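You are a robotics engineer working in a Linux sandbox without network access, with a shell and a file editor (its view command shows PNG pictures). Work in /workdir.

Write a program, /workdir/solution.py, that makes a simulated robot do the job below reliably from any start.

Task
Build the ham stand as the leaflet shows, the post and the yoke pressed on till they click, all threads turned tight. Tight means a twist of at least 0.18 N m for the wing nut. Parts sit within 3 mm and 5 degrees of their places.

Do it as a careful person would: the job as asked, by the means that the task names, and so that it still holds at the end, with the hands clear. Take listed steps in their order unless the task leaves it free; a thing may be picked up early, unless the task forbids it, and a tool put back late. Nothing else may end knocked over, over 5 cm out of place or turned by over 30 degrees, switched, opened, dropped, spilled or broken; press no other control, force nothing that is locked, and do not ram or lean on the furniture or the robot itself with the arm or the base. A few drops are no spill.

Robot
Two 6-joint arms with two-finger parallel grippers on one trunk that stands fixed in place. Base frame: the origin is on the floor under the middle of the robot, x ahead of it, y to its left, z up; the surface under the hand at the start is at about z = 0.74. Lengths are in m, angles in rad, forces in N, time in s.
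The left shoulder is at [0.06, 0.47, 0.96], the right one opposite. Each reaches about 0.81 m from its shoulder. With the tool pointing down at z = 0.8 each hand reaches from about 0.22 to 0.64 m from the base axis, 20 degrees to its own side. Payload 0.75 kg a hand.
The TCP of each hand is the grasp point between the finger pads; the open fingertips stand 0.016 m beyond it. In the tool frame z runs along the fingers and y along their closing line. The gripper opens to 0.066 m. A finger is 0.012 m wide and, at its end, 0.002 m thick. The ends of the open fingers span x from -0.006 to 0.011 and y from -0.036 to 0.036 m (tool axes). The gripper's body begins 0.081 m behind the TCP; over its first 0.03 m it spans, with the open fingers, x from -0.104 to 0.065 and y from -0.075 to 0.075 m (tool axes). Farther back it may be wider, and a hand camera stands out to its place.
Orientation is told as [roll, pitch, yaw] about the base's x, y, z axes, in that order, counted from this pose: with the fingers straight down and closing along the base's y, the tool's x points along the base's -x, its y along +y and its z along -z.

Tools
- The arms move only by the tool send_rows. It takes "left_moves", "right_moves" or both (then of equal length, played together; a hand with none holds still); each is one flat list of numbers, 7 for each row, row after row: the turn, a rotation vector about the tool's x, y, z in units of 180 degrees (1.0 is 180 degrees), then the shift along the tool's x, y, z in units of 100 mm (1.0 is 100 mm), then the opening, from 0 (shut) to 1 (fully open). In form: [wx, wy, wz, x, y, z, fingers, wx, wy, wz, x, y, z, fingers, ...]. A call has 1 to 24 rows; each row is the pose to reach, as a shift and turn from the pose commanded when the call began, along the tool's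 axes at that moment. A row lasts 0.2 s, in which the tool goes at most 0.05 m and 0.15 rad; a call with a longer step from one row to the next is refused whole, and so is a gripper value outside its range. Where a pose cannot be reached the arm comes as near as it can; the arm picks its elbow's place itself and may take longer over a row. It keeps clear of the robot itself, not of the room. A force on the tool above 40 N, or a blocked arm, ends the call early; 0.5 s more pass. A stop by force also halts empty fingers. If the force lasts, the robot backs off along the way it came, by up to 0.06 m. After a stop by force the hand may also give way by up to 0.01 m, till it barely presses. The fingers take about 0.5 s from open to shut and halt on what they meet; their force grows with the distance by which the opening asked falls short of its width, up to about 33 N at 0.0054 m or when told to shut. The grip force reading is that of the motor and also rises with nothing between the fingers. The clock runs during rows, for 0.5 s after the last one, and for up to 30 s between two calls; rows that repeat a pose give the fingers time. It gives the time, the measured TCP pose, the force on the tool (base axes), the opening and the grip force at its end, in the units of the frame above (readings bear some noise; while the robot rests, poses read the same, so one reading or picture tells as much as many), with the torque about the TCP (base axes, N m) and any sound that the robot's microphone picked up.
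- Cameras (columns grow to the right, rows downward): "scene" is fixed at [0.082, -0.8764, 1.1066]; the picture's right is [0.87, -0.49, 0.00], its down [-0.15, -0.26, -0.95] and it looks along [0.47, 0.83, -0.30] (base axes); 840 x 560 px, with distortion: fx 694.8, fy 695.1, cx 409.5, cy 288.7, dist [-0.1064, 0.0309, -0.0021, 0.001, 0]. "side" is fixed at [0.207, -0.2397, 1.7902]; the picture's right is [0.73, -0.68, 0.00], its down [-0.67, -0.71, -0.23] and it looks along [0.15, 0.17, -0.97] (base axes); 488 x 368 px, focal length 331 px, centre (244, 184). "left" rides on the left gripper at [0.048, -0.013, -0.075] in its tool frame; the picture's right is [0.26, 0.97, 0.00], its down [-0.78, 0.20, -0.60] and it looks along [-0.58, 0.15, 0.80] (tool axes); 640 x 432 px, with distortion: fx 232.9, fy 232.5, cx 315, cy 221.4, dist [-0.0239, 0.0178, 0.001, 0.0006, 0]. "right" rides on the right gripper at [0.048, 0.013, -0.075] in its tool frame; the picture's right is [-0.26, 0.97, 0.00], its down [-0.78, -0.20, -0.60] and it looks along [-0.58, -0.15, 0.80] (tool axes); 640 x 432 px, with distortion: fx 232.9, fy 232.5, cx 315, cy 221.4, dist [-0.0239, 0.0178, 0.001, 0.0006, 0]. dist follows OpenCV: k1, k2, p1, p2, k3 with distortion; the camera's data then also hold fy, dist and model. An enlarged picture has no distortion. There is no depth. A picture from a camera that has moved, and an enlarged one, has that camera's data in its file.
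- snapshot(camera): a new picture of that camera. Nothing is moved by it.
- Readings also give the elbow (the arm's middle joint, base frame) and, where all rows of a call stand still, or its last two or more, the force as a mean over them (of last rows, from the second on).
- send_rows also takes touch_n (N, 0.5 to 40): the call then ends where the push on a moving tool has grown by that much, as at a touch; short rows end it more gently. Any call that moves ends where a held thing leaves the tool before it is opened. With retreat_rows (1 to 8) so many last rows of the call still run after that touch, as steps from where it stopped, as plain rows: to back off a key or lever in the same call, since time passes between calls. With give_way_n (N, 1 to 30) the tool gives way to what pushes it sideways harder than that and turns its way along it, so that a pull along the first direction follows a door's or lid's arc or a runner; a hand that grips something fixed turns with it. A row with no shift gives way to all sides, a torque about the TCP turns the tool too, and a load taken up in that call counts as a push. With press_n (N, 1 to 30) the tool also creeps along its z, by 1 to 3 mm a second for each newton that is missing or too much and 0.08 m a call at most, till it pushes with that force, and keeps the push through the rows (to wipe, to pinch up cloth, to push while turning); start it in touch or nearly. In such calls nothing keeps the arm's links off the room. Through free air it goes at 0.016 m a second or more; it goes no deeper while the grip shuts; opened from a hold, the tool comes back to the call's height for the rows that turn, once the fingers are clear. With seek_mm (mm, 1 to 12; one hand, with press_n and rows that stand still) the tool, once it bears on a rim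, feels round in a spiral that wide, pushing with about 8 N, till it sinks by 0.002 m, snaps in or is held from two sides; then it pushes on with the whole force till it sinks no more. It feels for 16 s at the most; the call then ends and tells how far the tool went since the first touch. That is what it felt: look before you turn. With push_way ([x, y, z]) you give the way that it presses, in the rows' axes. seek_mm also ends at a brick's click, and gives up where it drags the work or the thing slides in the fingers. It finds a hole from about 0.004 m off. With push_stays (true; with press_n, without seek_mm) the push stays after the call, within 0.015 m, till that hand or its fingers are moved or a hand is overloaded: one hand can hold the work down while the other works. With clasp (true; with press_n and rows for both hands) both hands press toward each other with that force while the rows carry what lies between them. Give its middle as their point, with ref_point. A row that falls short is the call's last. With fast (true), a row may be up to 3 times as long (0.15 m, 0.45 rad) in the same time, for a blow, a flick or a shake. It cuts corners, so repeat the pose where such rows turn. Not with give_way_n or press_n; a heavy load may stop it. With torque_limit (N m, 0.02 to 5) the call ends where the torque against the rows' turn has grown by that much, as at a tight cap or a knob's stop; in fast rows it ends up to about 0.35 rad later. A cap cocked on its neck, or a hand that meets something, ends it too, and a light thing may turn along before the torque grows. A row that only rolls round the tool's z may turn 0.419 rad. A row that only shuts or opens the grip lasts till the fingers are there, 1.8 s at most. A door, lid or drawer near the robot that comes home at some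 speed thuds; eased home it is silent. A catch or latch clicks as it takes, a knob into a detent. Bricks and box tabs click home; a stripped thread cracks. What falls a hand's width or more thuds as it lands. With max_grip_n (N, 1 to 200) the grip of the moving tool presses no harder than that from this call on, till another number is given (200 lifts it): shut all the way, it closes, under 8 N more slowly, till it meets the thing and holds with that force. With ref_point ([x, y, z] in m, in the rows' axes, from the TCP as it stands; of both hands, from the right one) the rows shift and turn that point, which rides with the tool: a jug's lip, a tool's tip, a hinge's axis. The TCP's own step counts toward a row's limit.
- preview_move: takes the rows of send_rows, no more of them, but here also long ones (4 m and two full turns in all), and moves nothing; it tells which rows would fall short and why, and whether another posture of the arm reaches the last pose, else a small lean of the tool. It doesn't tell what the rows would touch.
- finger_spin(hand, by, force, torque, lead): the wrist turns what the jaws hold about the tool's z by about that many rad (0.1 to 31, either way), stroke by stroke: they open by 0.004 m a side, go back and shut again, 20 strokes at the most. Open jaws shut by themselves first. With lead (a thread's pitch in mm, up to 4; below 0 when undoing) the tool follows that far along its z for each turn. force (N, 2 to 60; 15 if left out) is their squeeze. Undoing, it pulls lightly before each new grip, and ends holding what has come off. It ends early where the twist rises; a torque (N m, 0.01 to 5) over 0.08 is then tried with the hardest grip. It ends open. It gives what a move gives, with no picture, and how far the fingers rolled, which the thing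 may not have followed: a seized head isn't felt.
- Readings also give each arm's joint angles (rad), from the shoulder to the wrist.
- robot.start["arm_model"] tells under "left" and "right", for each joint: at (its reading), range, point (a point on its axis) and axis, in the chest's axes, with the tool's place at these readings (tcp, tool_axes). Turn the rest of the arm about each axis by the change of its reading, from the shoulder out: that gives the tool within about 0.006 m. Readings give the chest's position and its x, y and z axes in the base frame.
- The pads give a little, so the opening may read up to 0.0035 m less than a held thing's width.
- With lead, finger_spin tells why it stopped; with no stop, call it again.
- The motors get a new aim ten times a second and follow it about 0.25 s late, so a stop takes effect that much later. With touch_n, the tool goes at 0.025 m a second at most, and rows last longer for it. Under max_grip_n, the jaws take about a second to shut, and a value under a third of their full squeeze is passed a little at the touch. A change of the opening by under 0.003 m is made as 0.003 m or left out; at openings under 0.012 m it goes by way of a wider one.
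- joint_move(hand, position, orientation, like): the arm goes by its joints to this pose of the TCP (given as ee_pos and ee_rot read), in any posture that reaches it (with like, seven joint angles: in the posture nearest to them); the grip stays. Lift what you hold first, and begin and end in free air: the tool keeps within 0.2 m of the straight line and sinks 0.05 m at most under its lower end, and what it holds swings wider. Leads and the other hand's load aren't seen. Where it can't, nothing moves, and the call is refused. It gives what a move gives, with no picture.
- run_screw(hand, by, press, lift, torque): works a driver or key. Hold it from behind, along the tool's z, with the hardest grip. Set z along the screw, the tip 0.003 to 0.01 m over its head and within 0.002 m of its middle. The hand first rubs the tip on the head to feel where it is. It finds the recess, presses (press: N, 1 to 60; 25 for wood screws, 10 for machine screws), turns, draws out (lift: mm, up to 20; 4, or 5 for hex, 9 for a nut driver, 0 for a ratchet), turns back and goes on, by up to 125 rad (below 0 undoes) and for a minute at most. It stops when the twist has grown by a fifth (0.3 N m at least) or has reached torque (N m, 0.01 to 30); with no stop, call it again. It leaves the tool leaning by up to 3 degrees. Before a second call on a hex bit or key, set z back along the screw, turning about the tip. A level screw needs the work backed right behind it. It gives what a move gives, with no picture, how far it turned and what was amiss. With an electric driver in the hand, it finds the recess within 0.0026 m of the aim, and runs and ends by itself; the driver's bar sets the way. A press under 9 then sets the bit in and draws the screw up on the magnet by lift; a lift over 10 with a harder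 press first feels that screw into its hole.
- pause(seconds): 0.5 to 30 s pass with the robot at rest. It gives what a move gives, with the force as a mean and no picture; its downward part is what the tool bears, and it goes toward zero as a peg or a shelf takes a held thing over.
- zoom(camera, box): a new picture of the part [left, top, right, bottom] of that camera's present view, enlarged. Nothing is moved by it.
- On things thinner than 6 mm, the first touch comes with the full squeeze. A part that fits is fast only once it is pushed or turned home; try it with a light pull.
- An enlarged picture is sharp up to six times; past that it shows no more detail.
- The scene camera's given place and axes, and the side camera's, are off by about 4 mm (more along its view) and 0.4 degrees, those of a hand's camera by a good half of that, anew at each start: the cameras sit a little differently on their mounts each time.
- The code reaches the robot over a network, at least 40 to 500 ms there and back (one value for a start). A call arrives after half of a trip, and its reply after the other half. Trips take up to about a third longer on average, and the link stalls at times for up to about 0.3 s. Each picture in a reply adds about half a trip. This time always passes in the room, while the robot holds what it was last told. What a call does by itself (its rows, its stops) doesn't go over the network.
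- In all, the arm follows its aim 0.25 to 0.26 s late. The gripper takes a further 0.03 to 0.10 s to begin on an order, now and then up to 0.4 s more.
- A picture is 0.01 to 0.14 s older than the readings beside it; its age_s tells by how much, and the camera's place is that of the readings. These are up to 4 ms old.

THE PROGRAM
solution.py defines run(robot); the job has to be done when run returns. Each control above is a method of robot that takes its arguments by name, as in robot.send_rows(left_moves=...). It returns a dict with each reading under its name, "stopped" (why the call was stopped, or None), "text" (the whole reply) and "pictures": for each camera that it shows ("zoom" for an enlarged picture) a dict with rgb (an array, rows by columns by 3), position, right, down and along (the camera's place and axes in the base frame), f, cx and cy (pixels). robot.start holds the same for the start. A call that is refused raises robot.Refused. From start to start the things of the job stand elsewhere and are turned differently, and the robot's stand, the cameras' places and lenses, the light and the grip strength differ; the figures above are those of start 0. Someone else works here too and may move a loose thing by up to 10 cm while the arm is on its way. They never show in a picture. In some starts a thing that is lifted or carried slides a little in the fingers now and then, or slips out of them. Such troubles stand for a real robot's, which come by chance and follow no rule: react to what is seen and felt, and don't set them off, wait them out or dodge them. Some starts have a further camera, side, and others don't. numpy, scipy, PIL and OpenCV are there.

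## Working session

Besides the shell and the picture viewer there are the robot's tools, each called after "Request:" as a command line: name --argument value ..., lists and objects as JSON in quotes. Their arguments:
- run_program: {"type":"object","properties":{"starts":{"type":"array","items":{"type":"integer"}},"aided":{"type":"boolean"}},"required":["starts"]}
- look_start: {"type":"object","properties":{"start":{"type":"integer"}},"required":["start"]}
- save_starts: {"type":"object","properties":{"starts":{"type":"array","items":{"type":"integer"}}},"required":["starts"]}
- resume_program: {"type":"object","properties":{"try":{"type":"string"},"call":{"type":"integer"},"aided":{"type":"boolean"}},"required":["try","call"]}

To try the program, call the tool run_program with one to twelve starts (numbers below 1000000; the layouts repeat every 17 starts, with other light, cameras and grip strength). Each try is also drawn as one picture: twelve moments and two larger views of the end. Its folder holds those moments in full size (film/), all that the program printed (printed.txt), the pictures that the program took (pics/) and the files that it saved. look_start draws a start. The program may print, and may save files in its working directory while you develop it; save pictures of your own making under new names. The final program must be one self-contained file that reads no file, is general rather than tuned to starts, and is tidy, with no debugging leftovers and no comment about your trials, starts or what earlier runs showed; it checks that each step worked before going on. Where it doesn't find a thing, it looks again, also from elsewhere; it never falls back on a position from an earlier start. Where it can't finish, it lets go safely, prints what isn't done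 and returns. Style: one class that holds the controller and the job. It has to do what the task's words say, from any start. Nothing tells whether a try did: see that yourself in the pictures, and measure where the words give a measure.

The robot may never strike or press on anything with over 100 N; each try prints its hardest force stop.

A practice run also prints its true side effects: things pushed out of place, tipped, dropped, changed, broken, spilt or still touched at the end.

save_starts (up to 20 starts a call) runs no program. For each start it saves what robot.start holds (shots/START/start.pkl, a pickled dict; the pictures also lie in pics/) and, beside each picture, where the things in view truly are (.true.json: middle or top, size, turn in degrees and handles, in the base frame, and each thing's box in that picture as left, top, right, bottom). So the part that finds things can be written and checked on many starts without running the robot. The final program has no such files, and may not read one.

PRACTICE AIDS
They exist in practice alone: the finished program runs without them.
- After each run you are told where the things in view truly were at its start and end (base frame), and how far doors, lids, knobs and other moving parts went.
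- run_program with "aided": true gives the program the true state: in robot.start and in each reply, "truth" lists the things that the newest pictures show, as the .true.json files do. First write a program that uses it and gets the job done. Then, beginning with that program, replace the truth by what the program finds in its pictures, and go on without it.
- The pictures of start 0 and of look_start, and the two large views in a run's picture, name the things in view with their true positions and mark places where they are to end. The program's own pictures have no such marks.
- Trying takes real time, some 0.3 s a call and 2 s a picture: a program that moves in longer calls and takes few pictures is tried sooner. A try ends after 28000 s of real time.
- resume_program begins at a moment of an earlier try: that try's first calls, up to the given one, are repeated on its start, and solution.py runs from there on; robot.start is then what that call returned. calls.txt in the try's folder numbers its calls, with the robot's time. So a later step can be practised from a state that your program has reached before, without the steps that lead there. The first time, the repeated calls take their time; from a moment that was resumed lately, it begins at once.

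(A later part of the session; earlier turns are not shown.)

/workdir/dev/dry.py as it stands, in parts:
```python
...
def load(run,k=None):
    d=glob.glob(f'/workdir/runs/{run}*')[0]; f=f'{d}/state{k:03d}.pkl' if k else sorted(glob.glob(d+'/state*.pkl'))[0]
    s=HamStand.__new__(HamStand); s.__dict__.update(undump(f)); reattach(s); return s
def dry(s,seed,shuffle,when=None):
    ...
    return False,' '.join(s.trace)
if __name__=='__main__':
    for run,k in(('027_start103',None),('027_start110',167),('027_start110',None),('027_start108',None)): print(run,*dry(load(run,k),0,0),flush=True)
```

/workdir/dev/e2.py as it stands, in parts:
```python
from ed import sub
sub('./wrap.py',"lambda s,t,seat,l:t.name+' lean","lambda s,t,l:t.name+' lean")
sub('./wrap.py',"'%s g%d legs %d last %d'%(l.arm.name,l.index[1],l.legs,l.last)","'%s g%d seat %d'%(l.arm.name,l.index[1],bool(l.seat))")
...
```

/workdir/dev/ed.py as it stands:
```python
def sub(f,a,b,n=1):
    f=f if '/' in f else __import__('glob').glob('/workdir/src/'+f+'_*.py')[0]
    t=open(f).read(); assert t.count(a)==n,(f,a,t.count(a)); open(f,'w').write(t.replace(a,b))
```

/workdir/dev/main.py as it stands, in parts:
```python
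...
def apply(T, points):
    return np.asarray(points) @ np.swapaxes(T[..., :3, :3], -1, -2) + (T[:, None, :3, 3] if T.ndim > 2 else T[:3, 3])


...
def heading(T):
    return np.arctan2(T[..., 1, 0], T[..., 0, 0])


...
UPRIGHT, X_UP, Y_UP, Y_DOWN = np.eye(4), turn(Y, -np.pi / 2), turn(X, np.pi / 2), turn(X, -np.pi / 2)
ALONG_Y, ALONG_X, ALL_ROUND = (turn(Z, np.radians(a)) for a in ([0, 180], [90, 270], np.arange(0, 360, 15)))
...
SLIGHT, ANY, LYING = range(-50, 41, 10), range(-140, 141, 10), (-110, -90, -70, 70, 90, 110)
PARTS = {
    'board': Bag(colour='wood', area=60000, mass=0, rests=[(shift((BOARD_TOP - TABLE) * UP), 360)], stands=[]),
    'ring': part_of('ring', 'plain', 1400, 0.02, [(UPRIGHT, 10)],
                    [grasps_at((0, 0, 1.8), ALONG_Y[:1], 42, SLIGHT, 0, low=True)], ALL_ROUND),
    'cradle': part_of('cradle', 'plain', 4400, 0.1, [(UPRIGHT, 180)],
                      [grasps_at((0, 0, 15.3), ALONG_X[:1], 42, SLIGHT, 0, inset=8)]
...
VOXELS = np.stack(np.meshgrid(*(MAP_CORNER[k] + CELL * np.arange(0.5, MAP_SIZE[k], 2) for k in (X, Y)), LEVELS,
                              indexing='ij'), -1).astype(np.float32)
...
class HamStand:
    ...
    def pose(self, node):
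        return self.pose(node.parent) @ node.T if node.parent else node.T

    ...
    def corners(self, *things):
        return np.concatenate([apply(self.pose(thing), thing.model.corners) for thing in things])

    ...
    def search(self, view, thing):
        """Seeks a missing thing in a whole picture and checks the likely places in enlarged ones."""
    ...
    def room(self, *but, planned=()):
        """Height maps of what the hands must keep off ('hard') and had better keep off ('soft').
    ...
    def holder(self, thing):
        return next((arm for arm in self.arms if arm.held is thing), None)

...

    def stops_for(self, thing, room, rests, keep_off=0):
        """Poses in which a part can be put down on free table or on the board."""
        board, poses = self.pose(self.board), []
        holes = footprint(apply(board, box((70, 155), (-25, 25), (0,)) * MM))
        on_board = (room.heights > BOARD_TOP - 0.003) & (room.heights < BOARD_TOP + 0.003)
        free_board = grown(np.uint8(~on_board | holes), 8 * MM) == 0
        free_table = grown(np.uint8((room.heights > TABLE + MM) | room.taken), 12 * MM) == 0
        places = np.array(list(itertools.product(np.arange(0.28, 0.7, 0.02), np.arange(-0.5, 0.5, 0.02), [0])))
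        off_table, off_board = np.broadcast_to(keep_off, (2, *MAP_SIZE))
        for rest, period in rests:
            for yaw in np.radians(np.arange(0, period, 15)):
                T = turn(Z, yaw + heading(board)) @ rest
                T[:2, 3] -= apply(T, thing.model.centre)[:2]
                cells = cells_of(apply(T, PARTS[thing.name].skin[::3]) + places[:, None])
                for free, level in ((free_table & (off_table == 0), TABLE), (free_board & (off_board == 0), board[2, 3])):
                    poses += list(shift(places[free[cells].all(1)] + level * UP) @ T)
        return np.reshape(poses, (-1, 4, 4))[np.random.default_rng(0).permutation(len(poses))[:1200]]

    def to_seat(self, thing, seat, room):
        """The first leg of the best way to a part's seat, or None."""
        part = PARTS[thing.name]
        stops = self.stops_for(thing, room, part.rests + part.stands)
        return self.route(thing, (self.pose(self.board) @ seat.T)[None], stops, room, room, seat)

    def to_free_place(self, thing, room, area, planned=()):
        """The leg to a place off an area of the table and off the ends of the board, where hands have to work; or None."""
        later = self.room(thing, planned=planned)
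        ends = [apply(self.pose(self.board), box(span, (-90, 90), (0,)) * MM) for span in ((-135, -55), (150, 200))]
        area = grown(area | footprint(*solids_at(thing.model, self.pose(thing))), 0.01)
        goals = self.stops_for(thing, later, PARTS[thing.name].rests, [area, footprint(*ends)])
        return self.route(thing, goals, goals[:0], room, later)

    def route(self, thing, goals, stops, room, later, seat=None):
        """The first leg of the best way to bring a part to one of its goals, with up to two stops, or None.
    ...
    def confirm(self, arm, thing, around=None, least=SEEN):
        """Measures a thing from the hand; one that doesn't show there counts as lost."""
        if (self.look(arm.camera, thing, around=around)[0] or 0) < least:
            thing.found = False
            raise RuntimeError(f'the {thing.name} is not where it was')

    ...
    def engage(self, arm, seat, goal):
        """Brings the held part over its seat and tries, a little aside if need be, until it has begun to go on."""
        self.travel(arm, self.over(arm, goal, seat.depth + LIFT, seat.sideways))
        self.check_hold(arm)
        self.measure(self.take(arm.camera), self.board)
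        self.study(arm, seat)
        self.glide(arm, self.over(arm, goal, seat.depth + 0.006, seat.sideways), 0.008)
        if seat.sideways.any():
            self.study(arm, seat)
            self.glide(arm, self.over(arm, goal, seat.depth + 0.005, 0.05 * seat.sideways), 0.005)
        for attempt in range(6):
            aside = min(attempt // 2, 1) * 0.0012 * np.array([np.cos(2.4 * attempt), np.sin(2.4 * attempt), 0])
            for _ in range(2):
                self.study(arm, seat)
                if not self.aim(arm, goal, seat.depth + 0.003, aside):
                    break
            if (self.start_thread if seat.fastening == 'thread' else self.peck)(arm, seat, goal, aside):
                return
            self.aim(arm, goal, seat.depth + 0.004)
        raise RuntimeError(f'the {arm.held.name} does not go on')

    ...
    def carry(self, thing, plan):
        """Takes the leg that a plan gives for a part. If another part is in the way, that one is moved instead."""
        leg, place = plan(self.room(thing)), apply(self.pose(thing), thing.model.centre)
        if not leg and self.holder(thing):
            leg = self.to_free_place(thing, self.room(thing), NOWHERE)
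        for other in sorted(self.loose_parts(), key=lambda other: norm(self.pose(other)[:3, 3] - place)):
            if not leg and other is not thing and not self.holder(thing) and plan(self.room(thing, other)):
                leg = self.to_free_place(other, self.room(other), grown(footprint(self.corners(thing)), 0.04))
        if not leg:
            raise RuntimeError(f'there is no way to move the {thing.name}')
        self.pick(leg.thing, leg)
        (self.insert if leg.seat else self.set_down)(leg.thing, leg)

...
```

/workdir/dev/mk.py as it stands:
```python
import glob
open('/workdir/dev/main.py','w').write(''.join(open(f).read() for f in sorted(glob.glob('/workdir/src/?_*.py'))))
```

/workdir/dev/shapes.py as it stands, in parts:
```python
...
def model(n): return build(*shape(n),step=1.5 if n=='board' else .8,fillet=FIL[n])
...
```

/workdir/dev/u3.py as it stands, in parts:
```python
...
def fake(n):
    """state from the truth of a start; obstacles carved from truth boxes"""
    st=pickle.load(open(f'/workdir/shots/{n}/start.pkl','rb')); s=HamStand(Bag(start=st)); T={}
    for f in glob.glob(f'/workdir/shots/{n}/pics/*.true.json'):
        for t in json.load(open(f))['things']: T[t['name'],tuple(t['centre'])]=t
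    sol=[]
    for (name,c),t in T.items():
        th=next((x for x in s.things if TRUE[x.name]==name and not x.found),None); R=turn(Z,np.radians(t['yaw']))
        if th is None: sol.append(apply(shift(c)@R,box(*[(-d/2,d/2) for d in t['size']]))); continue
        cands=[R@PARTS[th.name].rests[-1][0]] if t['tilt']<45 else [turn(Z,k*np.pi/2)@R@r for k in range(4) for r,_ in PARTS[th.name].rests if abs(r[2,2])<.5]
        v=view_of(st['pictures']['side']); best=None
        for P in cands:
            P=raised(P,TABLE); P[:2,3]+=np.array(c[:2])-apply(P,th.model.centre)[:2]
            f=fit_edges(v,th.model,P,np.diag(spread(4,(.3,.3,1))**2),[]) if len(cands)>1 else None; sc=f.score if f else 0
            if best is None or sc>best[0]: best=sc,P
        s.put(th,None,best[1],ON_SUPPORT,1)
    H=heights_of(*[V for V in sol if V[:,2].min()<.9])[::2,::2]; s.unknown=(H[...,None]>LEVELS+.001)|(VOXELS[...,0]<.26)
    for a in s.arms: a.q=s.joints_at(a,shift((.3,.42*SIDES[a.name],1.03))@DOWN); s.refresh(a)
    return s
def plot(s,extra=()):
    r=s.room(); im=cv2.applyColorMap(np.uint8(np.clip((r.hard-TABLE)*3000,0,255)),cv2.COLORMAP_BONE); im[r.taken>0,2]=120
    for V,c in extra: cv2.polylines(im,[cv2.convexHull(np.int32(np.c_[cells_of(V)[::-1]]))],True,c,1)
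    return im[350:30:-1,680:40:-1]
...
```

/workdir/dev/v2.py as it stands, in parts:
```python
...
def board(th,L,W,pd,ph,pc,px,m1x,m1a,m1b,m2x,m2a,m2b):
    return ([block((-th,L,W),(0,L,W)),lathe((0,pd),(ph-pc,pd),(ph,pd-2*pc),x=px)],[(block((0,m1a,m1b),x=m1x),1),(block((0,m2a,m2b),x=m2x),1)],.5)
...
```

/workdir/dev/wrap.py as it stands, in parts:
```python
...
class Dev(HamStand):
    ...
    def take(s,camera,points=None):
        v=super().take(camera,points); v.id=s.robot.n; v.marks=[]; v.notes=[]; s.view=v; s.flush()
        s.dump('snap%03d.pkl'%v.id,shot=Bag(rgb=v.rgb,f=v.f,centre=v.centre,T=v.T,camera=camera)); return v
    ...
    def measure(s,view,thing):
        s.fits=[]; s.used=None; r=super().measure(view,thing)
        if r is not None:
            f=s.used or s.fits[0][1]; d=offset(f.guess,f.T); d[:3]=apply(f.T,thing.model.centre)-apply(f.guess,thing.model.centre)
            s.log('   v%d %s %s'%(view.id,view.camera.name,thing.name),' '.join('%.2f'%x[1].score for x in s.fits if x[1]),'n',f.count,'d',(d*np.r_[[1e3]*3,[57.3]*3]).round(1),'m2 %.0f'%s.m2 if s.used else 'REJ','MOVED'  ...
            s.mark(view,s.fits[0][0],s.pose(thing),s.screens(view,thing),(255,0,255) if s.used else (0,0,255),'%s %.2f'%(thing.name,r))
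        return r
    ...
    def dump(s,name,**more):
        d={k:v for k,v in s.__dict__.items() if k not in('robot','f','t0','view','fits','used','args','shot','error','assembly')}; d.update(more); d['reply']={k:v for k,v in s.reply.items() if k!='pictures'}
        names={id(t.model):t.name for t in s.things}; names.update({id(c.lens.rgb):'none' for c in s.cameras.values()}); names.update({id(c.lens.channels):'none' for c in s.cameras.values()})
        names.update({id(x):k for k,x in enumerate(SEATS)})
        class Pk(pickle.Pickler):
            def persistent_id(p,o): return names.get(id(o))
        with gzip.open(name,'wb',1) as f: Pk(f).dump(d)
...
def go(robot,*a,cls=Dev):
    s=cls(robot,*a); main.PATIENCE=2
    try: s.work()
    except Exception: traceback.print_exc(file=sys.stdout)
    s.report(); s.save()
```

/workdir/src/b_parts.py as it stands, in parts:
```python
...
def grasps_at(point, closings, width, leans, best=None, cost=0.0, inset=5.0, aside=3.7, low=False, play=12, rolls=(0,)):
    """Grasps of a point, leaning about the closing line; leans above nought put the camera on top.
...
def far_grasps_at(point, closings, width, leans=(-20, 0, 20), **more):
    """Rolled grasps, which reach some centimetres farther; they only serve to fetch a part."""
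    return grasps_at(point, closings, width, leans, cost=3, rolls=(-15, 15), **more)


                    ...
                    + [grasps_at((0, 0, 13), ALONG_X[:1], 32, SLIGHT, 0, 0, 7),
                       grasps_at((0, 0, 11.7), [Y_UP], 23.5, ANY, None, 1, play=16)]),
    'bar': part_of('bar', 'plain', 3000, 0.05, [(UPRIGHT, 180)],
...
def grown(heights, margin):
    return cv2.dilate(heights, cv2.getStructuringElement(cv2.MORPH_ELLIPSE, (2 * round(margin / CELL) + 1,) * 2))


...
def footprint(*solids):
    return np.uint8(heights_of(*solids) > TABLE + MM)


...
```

```bash
cd /workdir/dev; cat > e5.py <<'E'
from ed import sub
sub('b',"grasps_at((0, 0, 11.7), [Y_UP], 23.5, ANY, None, 1, play=16)]),","grasps_at((10, 0, 11.9), [Y_UP], 24, ANY, None, 1, play=16)]\n                    + [far_grasps_at((0, y, 41), ALONG_Y[:1], 29.5, LYING, play=22) for y in (-41.2, 41.2)]),")
sub('e','''    def stops_for(self, thing, room, rests, keep_off=0):
        """Poses in which a part can be put down on free table or on the board."""''','''    def stops_for(self, thing, room, rests, bound_for, keep_off=0):
        """Poses in which a part can be put down on free table or on the board, mostly on its way to some pose."""''')
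sub('e',"""        return np.reshape(poses, (-1, 4, 4))[np.random.default_rng(0).permutation(len(poses))[:1200]]
""","""        poses = np.reshape(poses, (-1, 4, 4))
        detour = sum(norm((poses - T)[:, :2, 3], axis=1) for T in (self.pose(thing), bound_for))
        return poses[np.argsort((detour + 0.2) ** 2 * np.random.default_rng(0).random(len(poses)))[:1500]]
""")
sub('e',"""        part = PARTS[thing.name]
        stops = self.stops_for(thing, room, part.rests + part.stands)
        return self.route(thing, (self.pose(self.board) @ seat.T)[None], stops, room, room, seat)
""","""        part, goal = PARTS[thing.name], self.pose(self.board) @ seat.T
        return self.route(thing, goal[None], self.stops_for(thing, room, part.rests + part.stands, goal), room, room, seat)
""")
sub('e',"PARTS[thing.name].rests, [area, footprint(*ends)])","PARTS[thing.name].rests, self.pose(self.board), [area, footprint(*ends)])")
sub('g',"""            if not leg and other is not thing and not self.holder(thing) and plan(self.room(thing, other)):
                leg = self.to_free_place(other, self.room(other), grown(footprint(self.corners(thing)), 0.04))
""","""            hope = not leg and other is not thing and not self.holder(thing) and plan(self.room(thing, other))
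            if hope:
                needed = footprint(self.corners(thing), apply(hope.goal, thing.model.corners))
                leg = self.to_free_place(other, self.room(other), grown(needed, 0.04))
""")
sub('./u3.py',"|(VOXELS[...,0]<.26)","|(VOXELS[...,0]<.26); b=s.board.T[:3,3]; s.unknown|=(VOXELS[...,0]>b[0]+.135)&(abs(VOXELS[...,1]-b[1]-.08)<.22)|(VOXELS[...,0]>b[0]+.12)&(VOXELS[...,1]<b[1]-.42)")
E
python3 e5.py; python3 mk.py; cat > w5.py <<'E'
import os; os.environ['OMP_NUM_THREADS']=os.environ['OPENBLAS_NUM_THREADS']='1'
from dry import *
from multiprocessing import Pool
def job(a):
    n,seed,sh,when=a; s=fake(n); ok,tr=dry(s,seed,sh,when)
    if not ok: pickle.dump((s.first,plot(s)),open('/tmp/fail_%d_%d.pkl'%(n,seed),'wb'))
    return a,ok,tr
if __name__=='__main__':
    jobs=eval(sys.argv[1])
    for a,ok,tr in Pool(2).imap(job,jobs): print(a,'ok' if ok else 'FAIL',tr.replace('nutL nutR* tightR','N').replace('ringL* cradleL*','RC'),flush=True)
E
timeout 570 python3 w5.py "[(n,0,0,None) for n in range(17)]"
```

```text
import 0.7763025760650635 {'ring': 10, 'cradle': 36, 'post': 85, 'brace': 165, 'yoke': 66, 'bar': 68, 'nut': 37} [240, 59]
(0, 0, 0, None) ok postR nutL slide ringL* cradleL cradleR* postR postR* braceR braceR braceR* yokeR* barR* N N | 33s room 0.12
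(1, 0, 0, None) ok postR yokeR slide RC postR* braceL braceR* yokeR* barR barR* N N | 32s room 0.04
(2, 0, 0, None) ok postR slide RC postR* braceL braceL braceR* yokeR* barR* N N | 31s room 0.12
(3, 0, 0, None) ok postR braceL yokeR slide RC postR* braceL braceR* yokeR* barR* N N | 32s room 0.04
(4, 0, 0, None) ok postR braceL slide RC postR* braceL braceL* yokeR yokeR* barR* N N | 37s room 0.04
(5, 0, 0, None) ok postR braceL slide RC postR* braceL braceL* yokeR* barR* N N | 36s room 0.04
(6, 0, 0, None) ok slide postR braceL barR slide RC postR* braceL braceL* yokeR* barR* N N | 40s room 0.08
(7, 0, 0, None) ok cradleL postR braceR slide RC postR* braceR braceR* yokeR* barR* N N | 32s room 0.04
(8, 0, 0, None) ok postL braceL yokeR slide RC postL postR postR* braceL braceR* yokeR* barR barR* N N | 46s room 0.06
(9, 0, 0, None) ok postR braceL slide RC postR* braceL braceL* yokeR* barR barL* nutL* tightL nutL* tightL | 26s room 0.02
(10, 0, 0, None) ok postL braceL yokeR slide RC postL* braceL braceL braceL* yokeR* barR* N N | 33s room 0.04
(11, 0, 0, None) ok postL braceL slide RC postL* braceL braceL* yokeR* barR* N N | 28s room 0.13
(12, 0, 0, None) FAIL yokeR slide postL braceL yokeR slide RC !there is no way to move the nut(fetch_early>park>carry) !there is no way to move the nut(fetch_early>park>carry)
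(13, 0, 0, None) ok cradleL postR braceL slide RC postR* braceL braceL* yokeR yokeR* barR* N N | 31s room 0.12
(14, 0, 0, None) ok postL slide RC postL postR* braceL braceL braceR* yokeR yokeR* barR* N N | 30s room 0.02
(15, 0, 0, None) ok postL slide RC postL* braceL braceL braceL* yokeR yokeR* barR* N N | 25s room -0.01
(16, 0, 0, None) ok postR braceL slide RC postR* braceL braceL* yokeR* barR* N N | 26s room 0.13
```

```bash
cd /workdir/dev; cat > w6.py <<'E'
import pickle,glob,cv2,numpy as np,sys
ims=[]
for f in sys.argv[1:]:
    a,b=pickle.load(open('/tmp/fail_%s.pkl'%f,'rb')); ims.append(np.hstack([a,b])); cv2.putText(ims[-1],f,(5,300),0,.7,(255,255,255),2)
cv2.imwrite('../pics/a.png',np.vstack(ims))
E
python3 w6.py 12_0; python3 -c "
from u3 import *
s=fake(12)
for t in s.things: print(t.name,apply(s.pose(t),t.model.centre),np.degrees(heading(s.pose(t))))"
```

```text
import 0.6658780574798584 {'ring': 10, 'cradle': 36, 'post': 85, 'brace': 165, 'yoke': 66, 'bar': 68, 'nut': 37} [240, 59]
board [0.55 0.18 0.77] -90.0
ring [0.3  0.3  0.74] -121.0
cradle [0.39 0.29 0.76] -4.0
post [0.35 0.03 0.75] 89.0
brace [0.39 0.18 0.75] -85.0
yoke [ 0.47 -0.09  0.76] 102.99999999999999
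bar [ 0.4  -0.23  0.75] -74.0
nut [0.38 0.45 0.75] 25.000000000000004
nut [0.68 0.36 0.75] -178.0
```

View /workdir/pics/a.png

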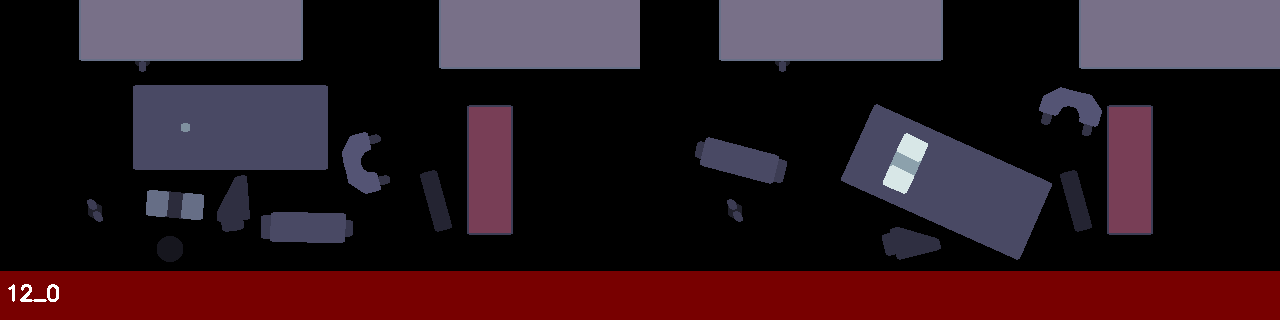

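```bash
cd /workdir; cat > dev/st.py <<'E'
import re,sys,glob,collections,numpy as np
S=collections.defaultdict(list)
for f in sorted(sum((glob.glob(f'/workdir/runs/{r}*/log.txt') for r in sys.argv[1:]),[])):
    ctx='survey'
    for l in open(f):
        m=re.search(r'\] > (\w+) ?(\w*)',l)
        if m: ctx=m[1]+' '+m[2] if m[1] in('insert','tighten') else m[1]
        m=re.search(r' v\d+ (\w+) (\w+) ([\d. ]+) n \d+',l)
        if m and m[1]!='scene': S[ctx,m[2]].append(max(map(float,m[3].split())))
for k in sorted(S):
    v=np.array(S[k])
    if k[0].split()[0] in('insert','tighten') and (k[1]=='board' or k[1] in k[0] or k[0].startswith('ti')) or k[0]=='pick': print(*k,len(v),'min %.2f p10 %.2f med %.2f'%(v.min(),*np.percentile(v,[10,50])))
E
python3 dev/st.py 027; for r in 104 108; do grep -E "roll to|torque grew" runs/027_start$r/log.txt | grep -vE "gap 5[0-9]|!!" | sed -E 's/.*roll to ([-0-9.]+) q6 ([-0-9.]+) M ([-0-9.]+).*/\1:\2:\3/' | tr '\n' ' '; echo; done
```

```text
insert bar bar 16 min 0.79 p10 0.83 med 0.88
insert bar board 16 min 0.63 p10 0.69 med 0.76
insert brace board 23 min 0.76 p10 0.81 med 0.92
insert brace brace 23 min 0.72 p10 0.74 med 0.84
insert cradle board 21 min 0.92 p10 0.92 med 0.95
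insert cradle cradle 21 min 0.86 p10 0.92 med 0.94
insert nut board 24 min 0.59 p10 0.75 med 0.78
insert nut nut 24 min 0.50 p10 0.79 med 0.93
insert post board 24 min 0.92 p10 0.93 med 0.97
insert post post 24 min 0.63 p10 0.65 med 0.76
insert ring board 32 min 0.59 p10 0.77 med 0.89
insert ring ring 32 min 0.51 p10 0.58 med 0.67
insert yoke board 29 min 0.72 p10 0.73 med 0.78
insert yoke yoke 29 min 0.68 p10 0.68 med 0.71
pick bar 17 min 0.72 p10 0.74 med 0.84
pick brace 44 min 0.06 p10 0.75 med 0.82
pick cradle 17 min 0.02 p10 0.78 med 0.88
pick nut 44 min 0.72 p10 0.77 med 0.85
pick post 30 min 0.58 p10 0.67 med 0.83
pick ring 17 min 0.56 p10 0.60 med 0.73
pick yoke 26 min 0.57 p10 0.61 med 0.70
tighten  board 48 min 0.65 p10 0.68 med 0.81
tighten  nut 66 min 0.85 p10 0.89 med 0.93
2.57:2.552:0.17 1.57:1.559:0.19 1.57:1.553:0.13 1.57:1.550:0.15 1.57:1.550:0.14 1.57:1.557:0.19 1.57:1.557:0.16 1.57:1.557:0.13 1.57:1.550:0.18 1.57:1.557:0.15 1.57:1.550:0.13 1.57:1.557:0.17 1.57:-1.021:-0.31 -1.00:-1.025:0.17 -0.97:-1.005:0.35 -0.95:-0.981:0.31 -0.92:-0.953:0.38 -0.90:-0.934:0.39 -0.87:-0.906:0.52 2.57:2.557:0.15 1.57:1.555:0.12 1.57:1.555:0.14 1.57:1.555:0.11 1.57:1.553:0.18 1.57:1.559:0.16 1.57:1.559:0.11 1.57:1.553:0.17 1.57:1.550:0.17 1.57:1.555:0.14 1.57:1.553:0.15 1.57:1.552:0.25 1.57:-1.044:-0.34 -1.02:-1.042:0.34 -0.99:-1.018:0.36 -0.97:-0.997:0.31 -0.94:-0.977:0.39 -0.92:-0.949:0.44 -0.89:-0.922:0.49 
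2.57:2.562:0.12 1.57:1.559:0.22 1.57:1.564:0.13 1.57:1.566:0.08 1.57:1.562:0.14 1.57:1.555:0.17 1.57:1.562:0.08 1.57:1.562:0.11 1.57:1.562:0.10 1.57:1.562:0.12 1.57:1.562:0.13 1.57:1.557:0.17 1.57:-0.990:-0.21 -0.96:-0.993:0.08 -0.94:-0.972:0.33 -0.91:-0.949:0.36 -0.89:-0.923:0.43 -0.86:-0.904:0.46 -0.84:-0.878:0.55 2.57:2.564:0.17 1.57:1.562:0.14 1.57:1.560:0.11 1.57:1.562:0.12 1.57:1.560:0.13 1.57:1.560:0.09 1.57:1.557:0.13 1.57:1.553:0.10 1.57:1.555:0.05 1.57:1.557:0.07 1.57:1.553:0.13 1.57:1.562:0.11 1.57:-1.087:-0.20 -1.06:-1.080:0.33 -1.04:-1.058:0.29 -1.01:-1.033:0.36 -0.99:-1.014:0.39 -0.96:-0.991:0.54 
```

```bash
cd /workdir/dev; python3 - <<'E'
from ed import sub
sub('f',"        self.measure(self.take(arm.camera), self.board)\n        self.study","        self.confirm(arm, self.board)\n        self.study")
sub('./wrap.py',"main.PATIENCE=2","main.PATIENCE=3")
E
python3 mk.py; df -h /workdir | tail -1; du -sh ../runs; free -g | head -2
```

```text
/dev/vda        252G  3.5G   78G   5% /
2.0G	../runs
               total        used        free      shared  buff/cache   available
Mem:               3           0           3           0           0           3
```

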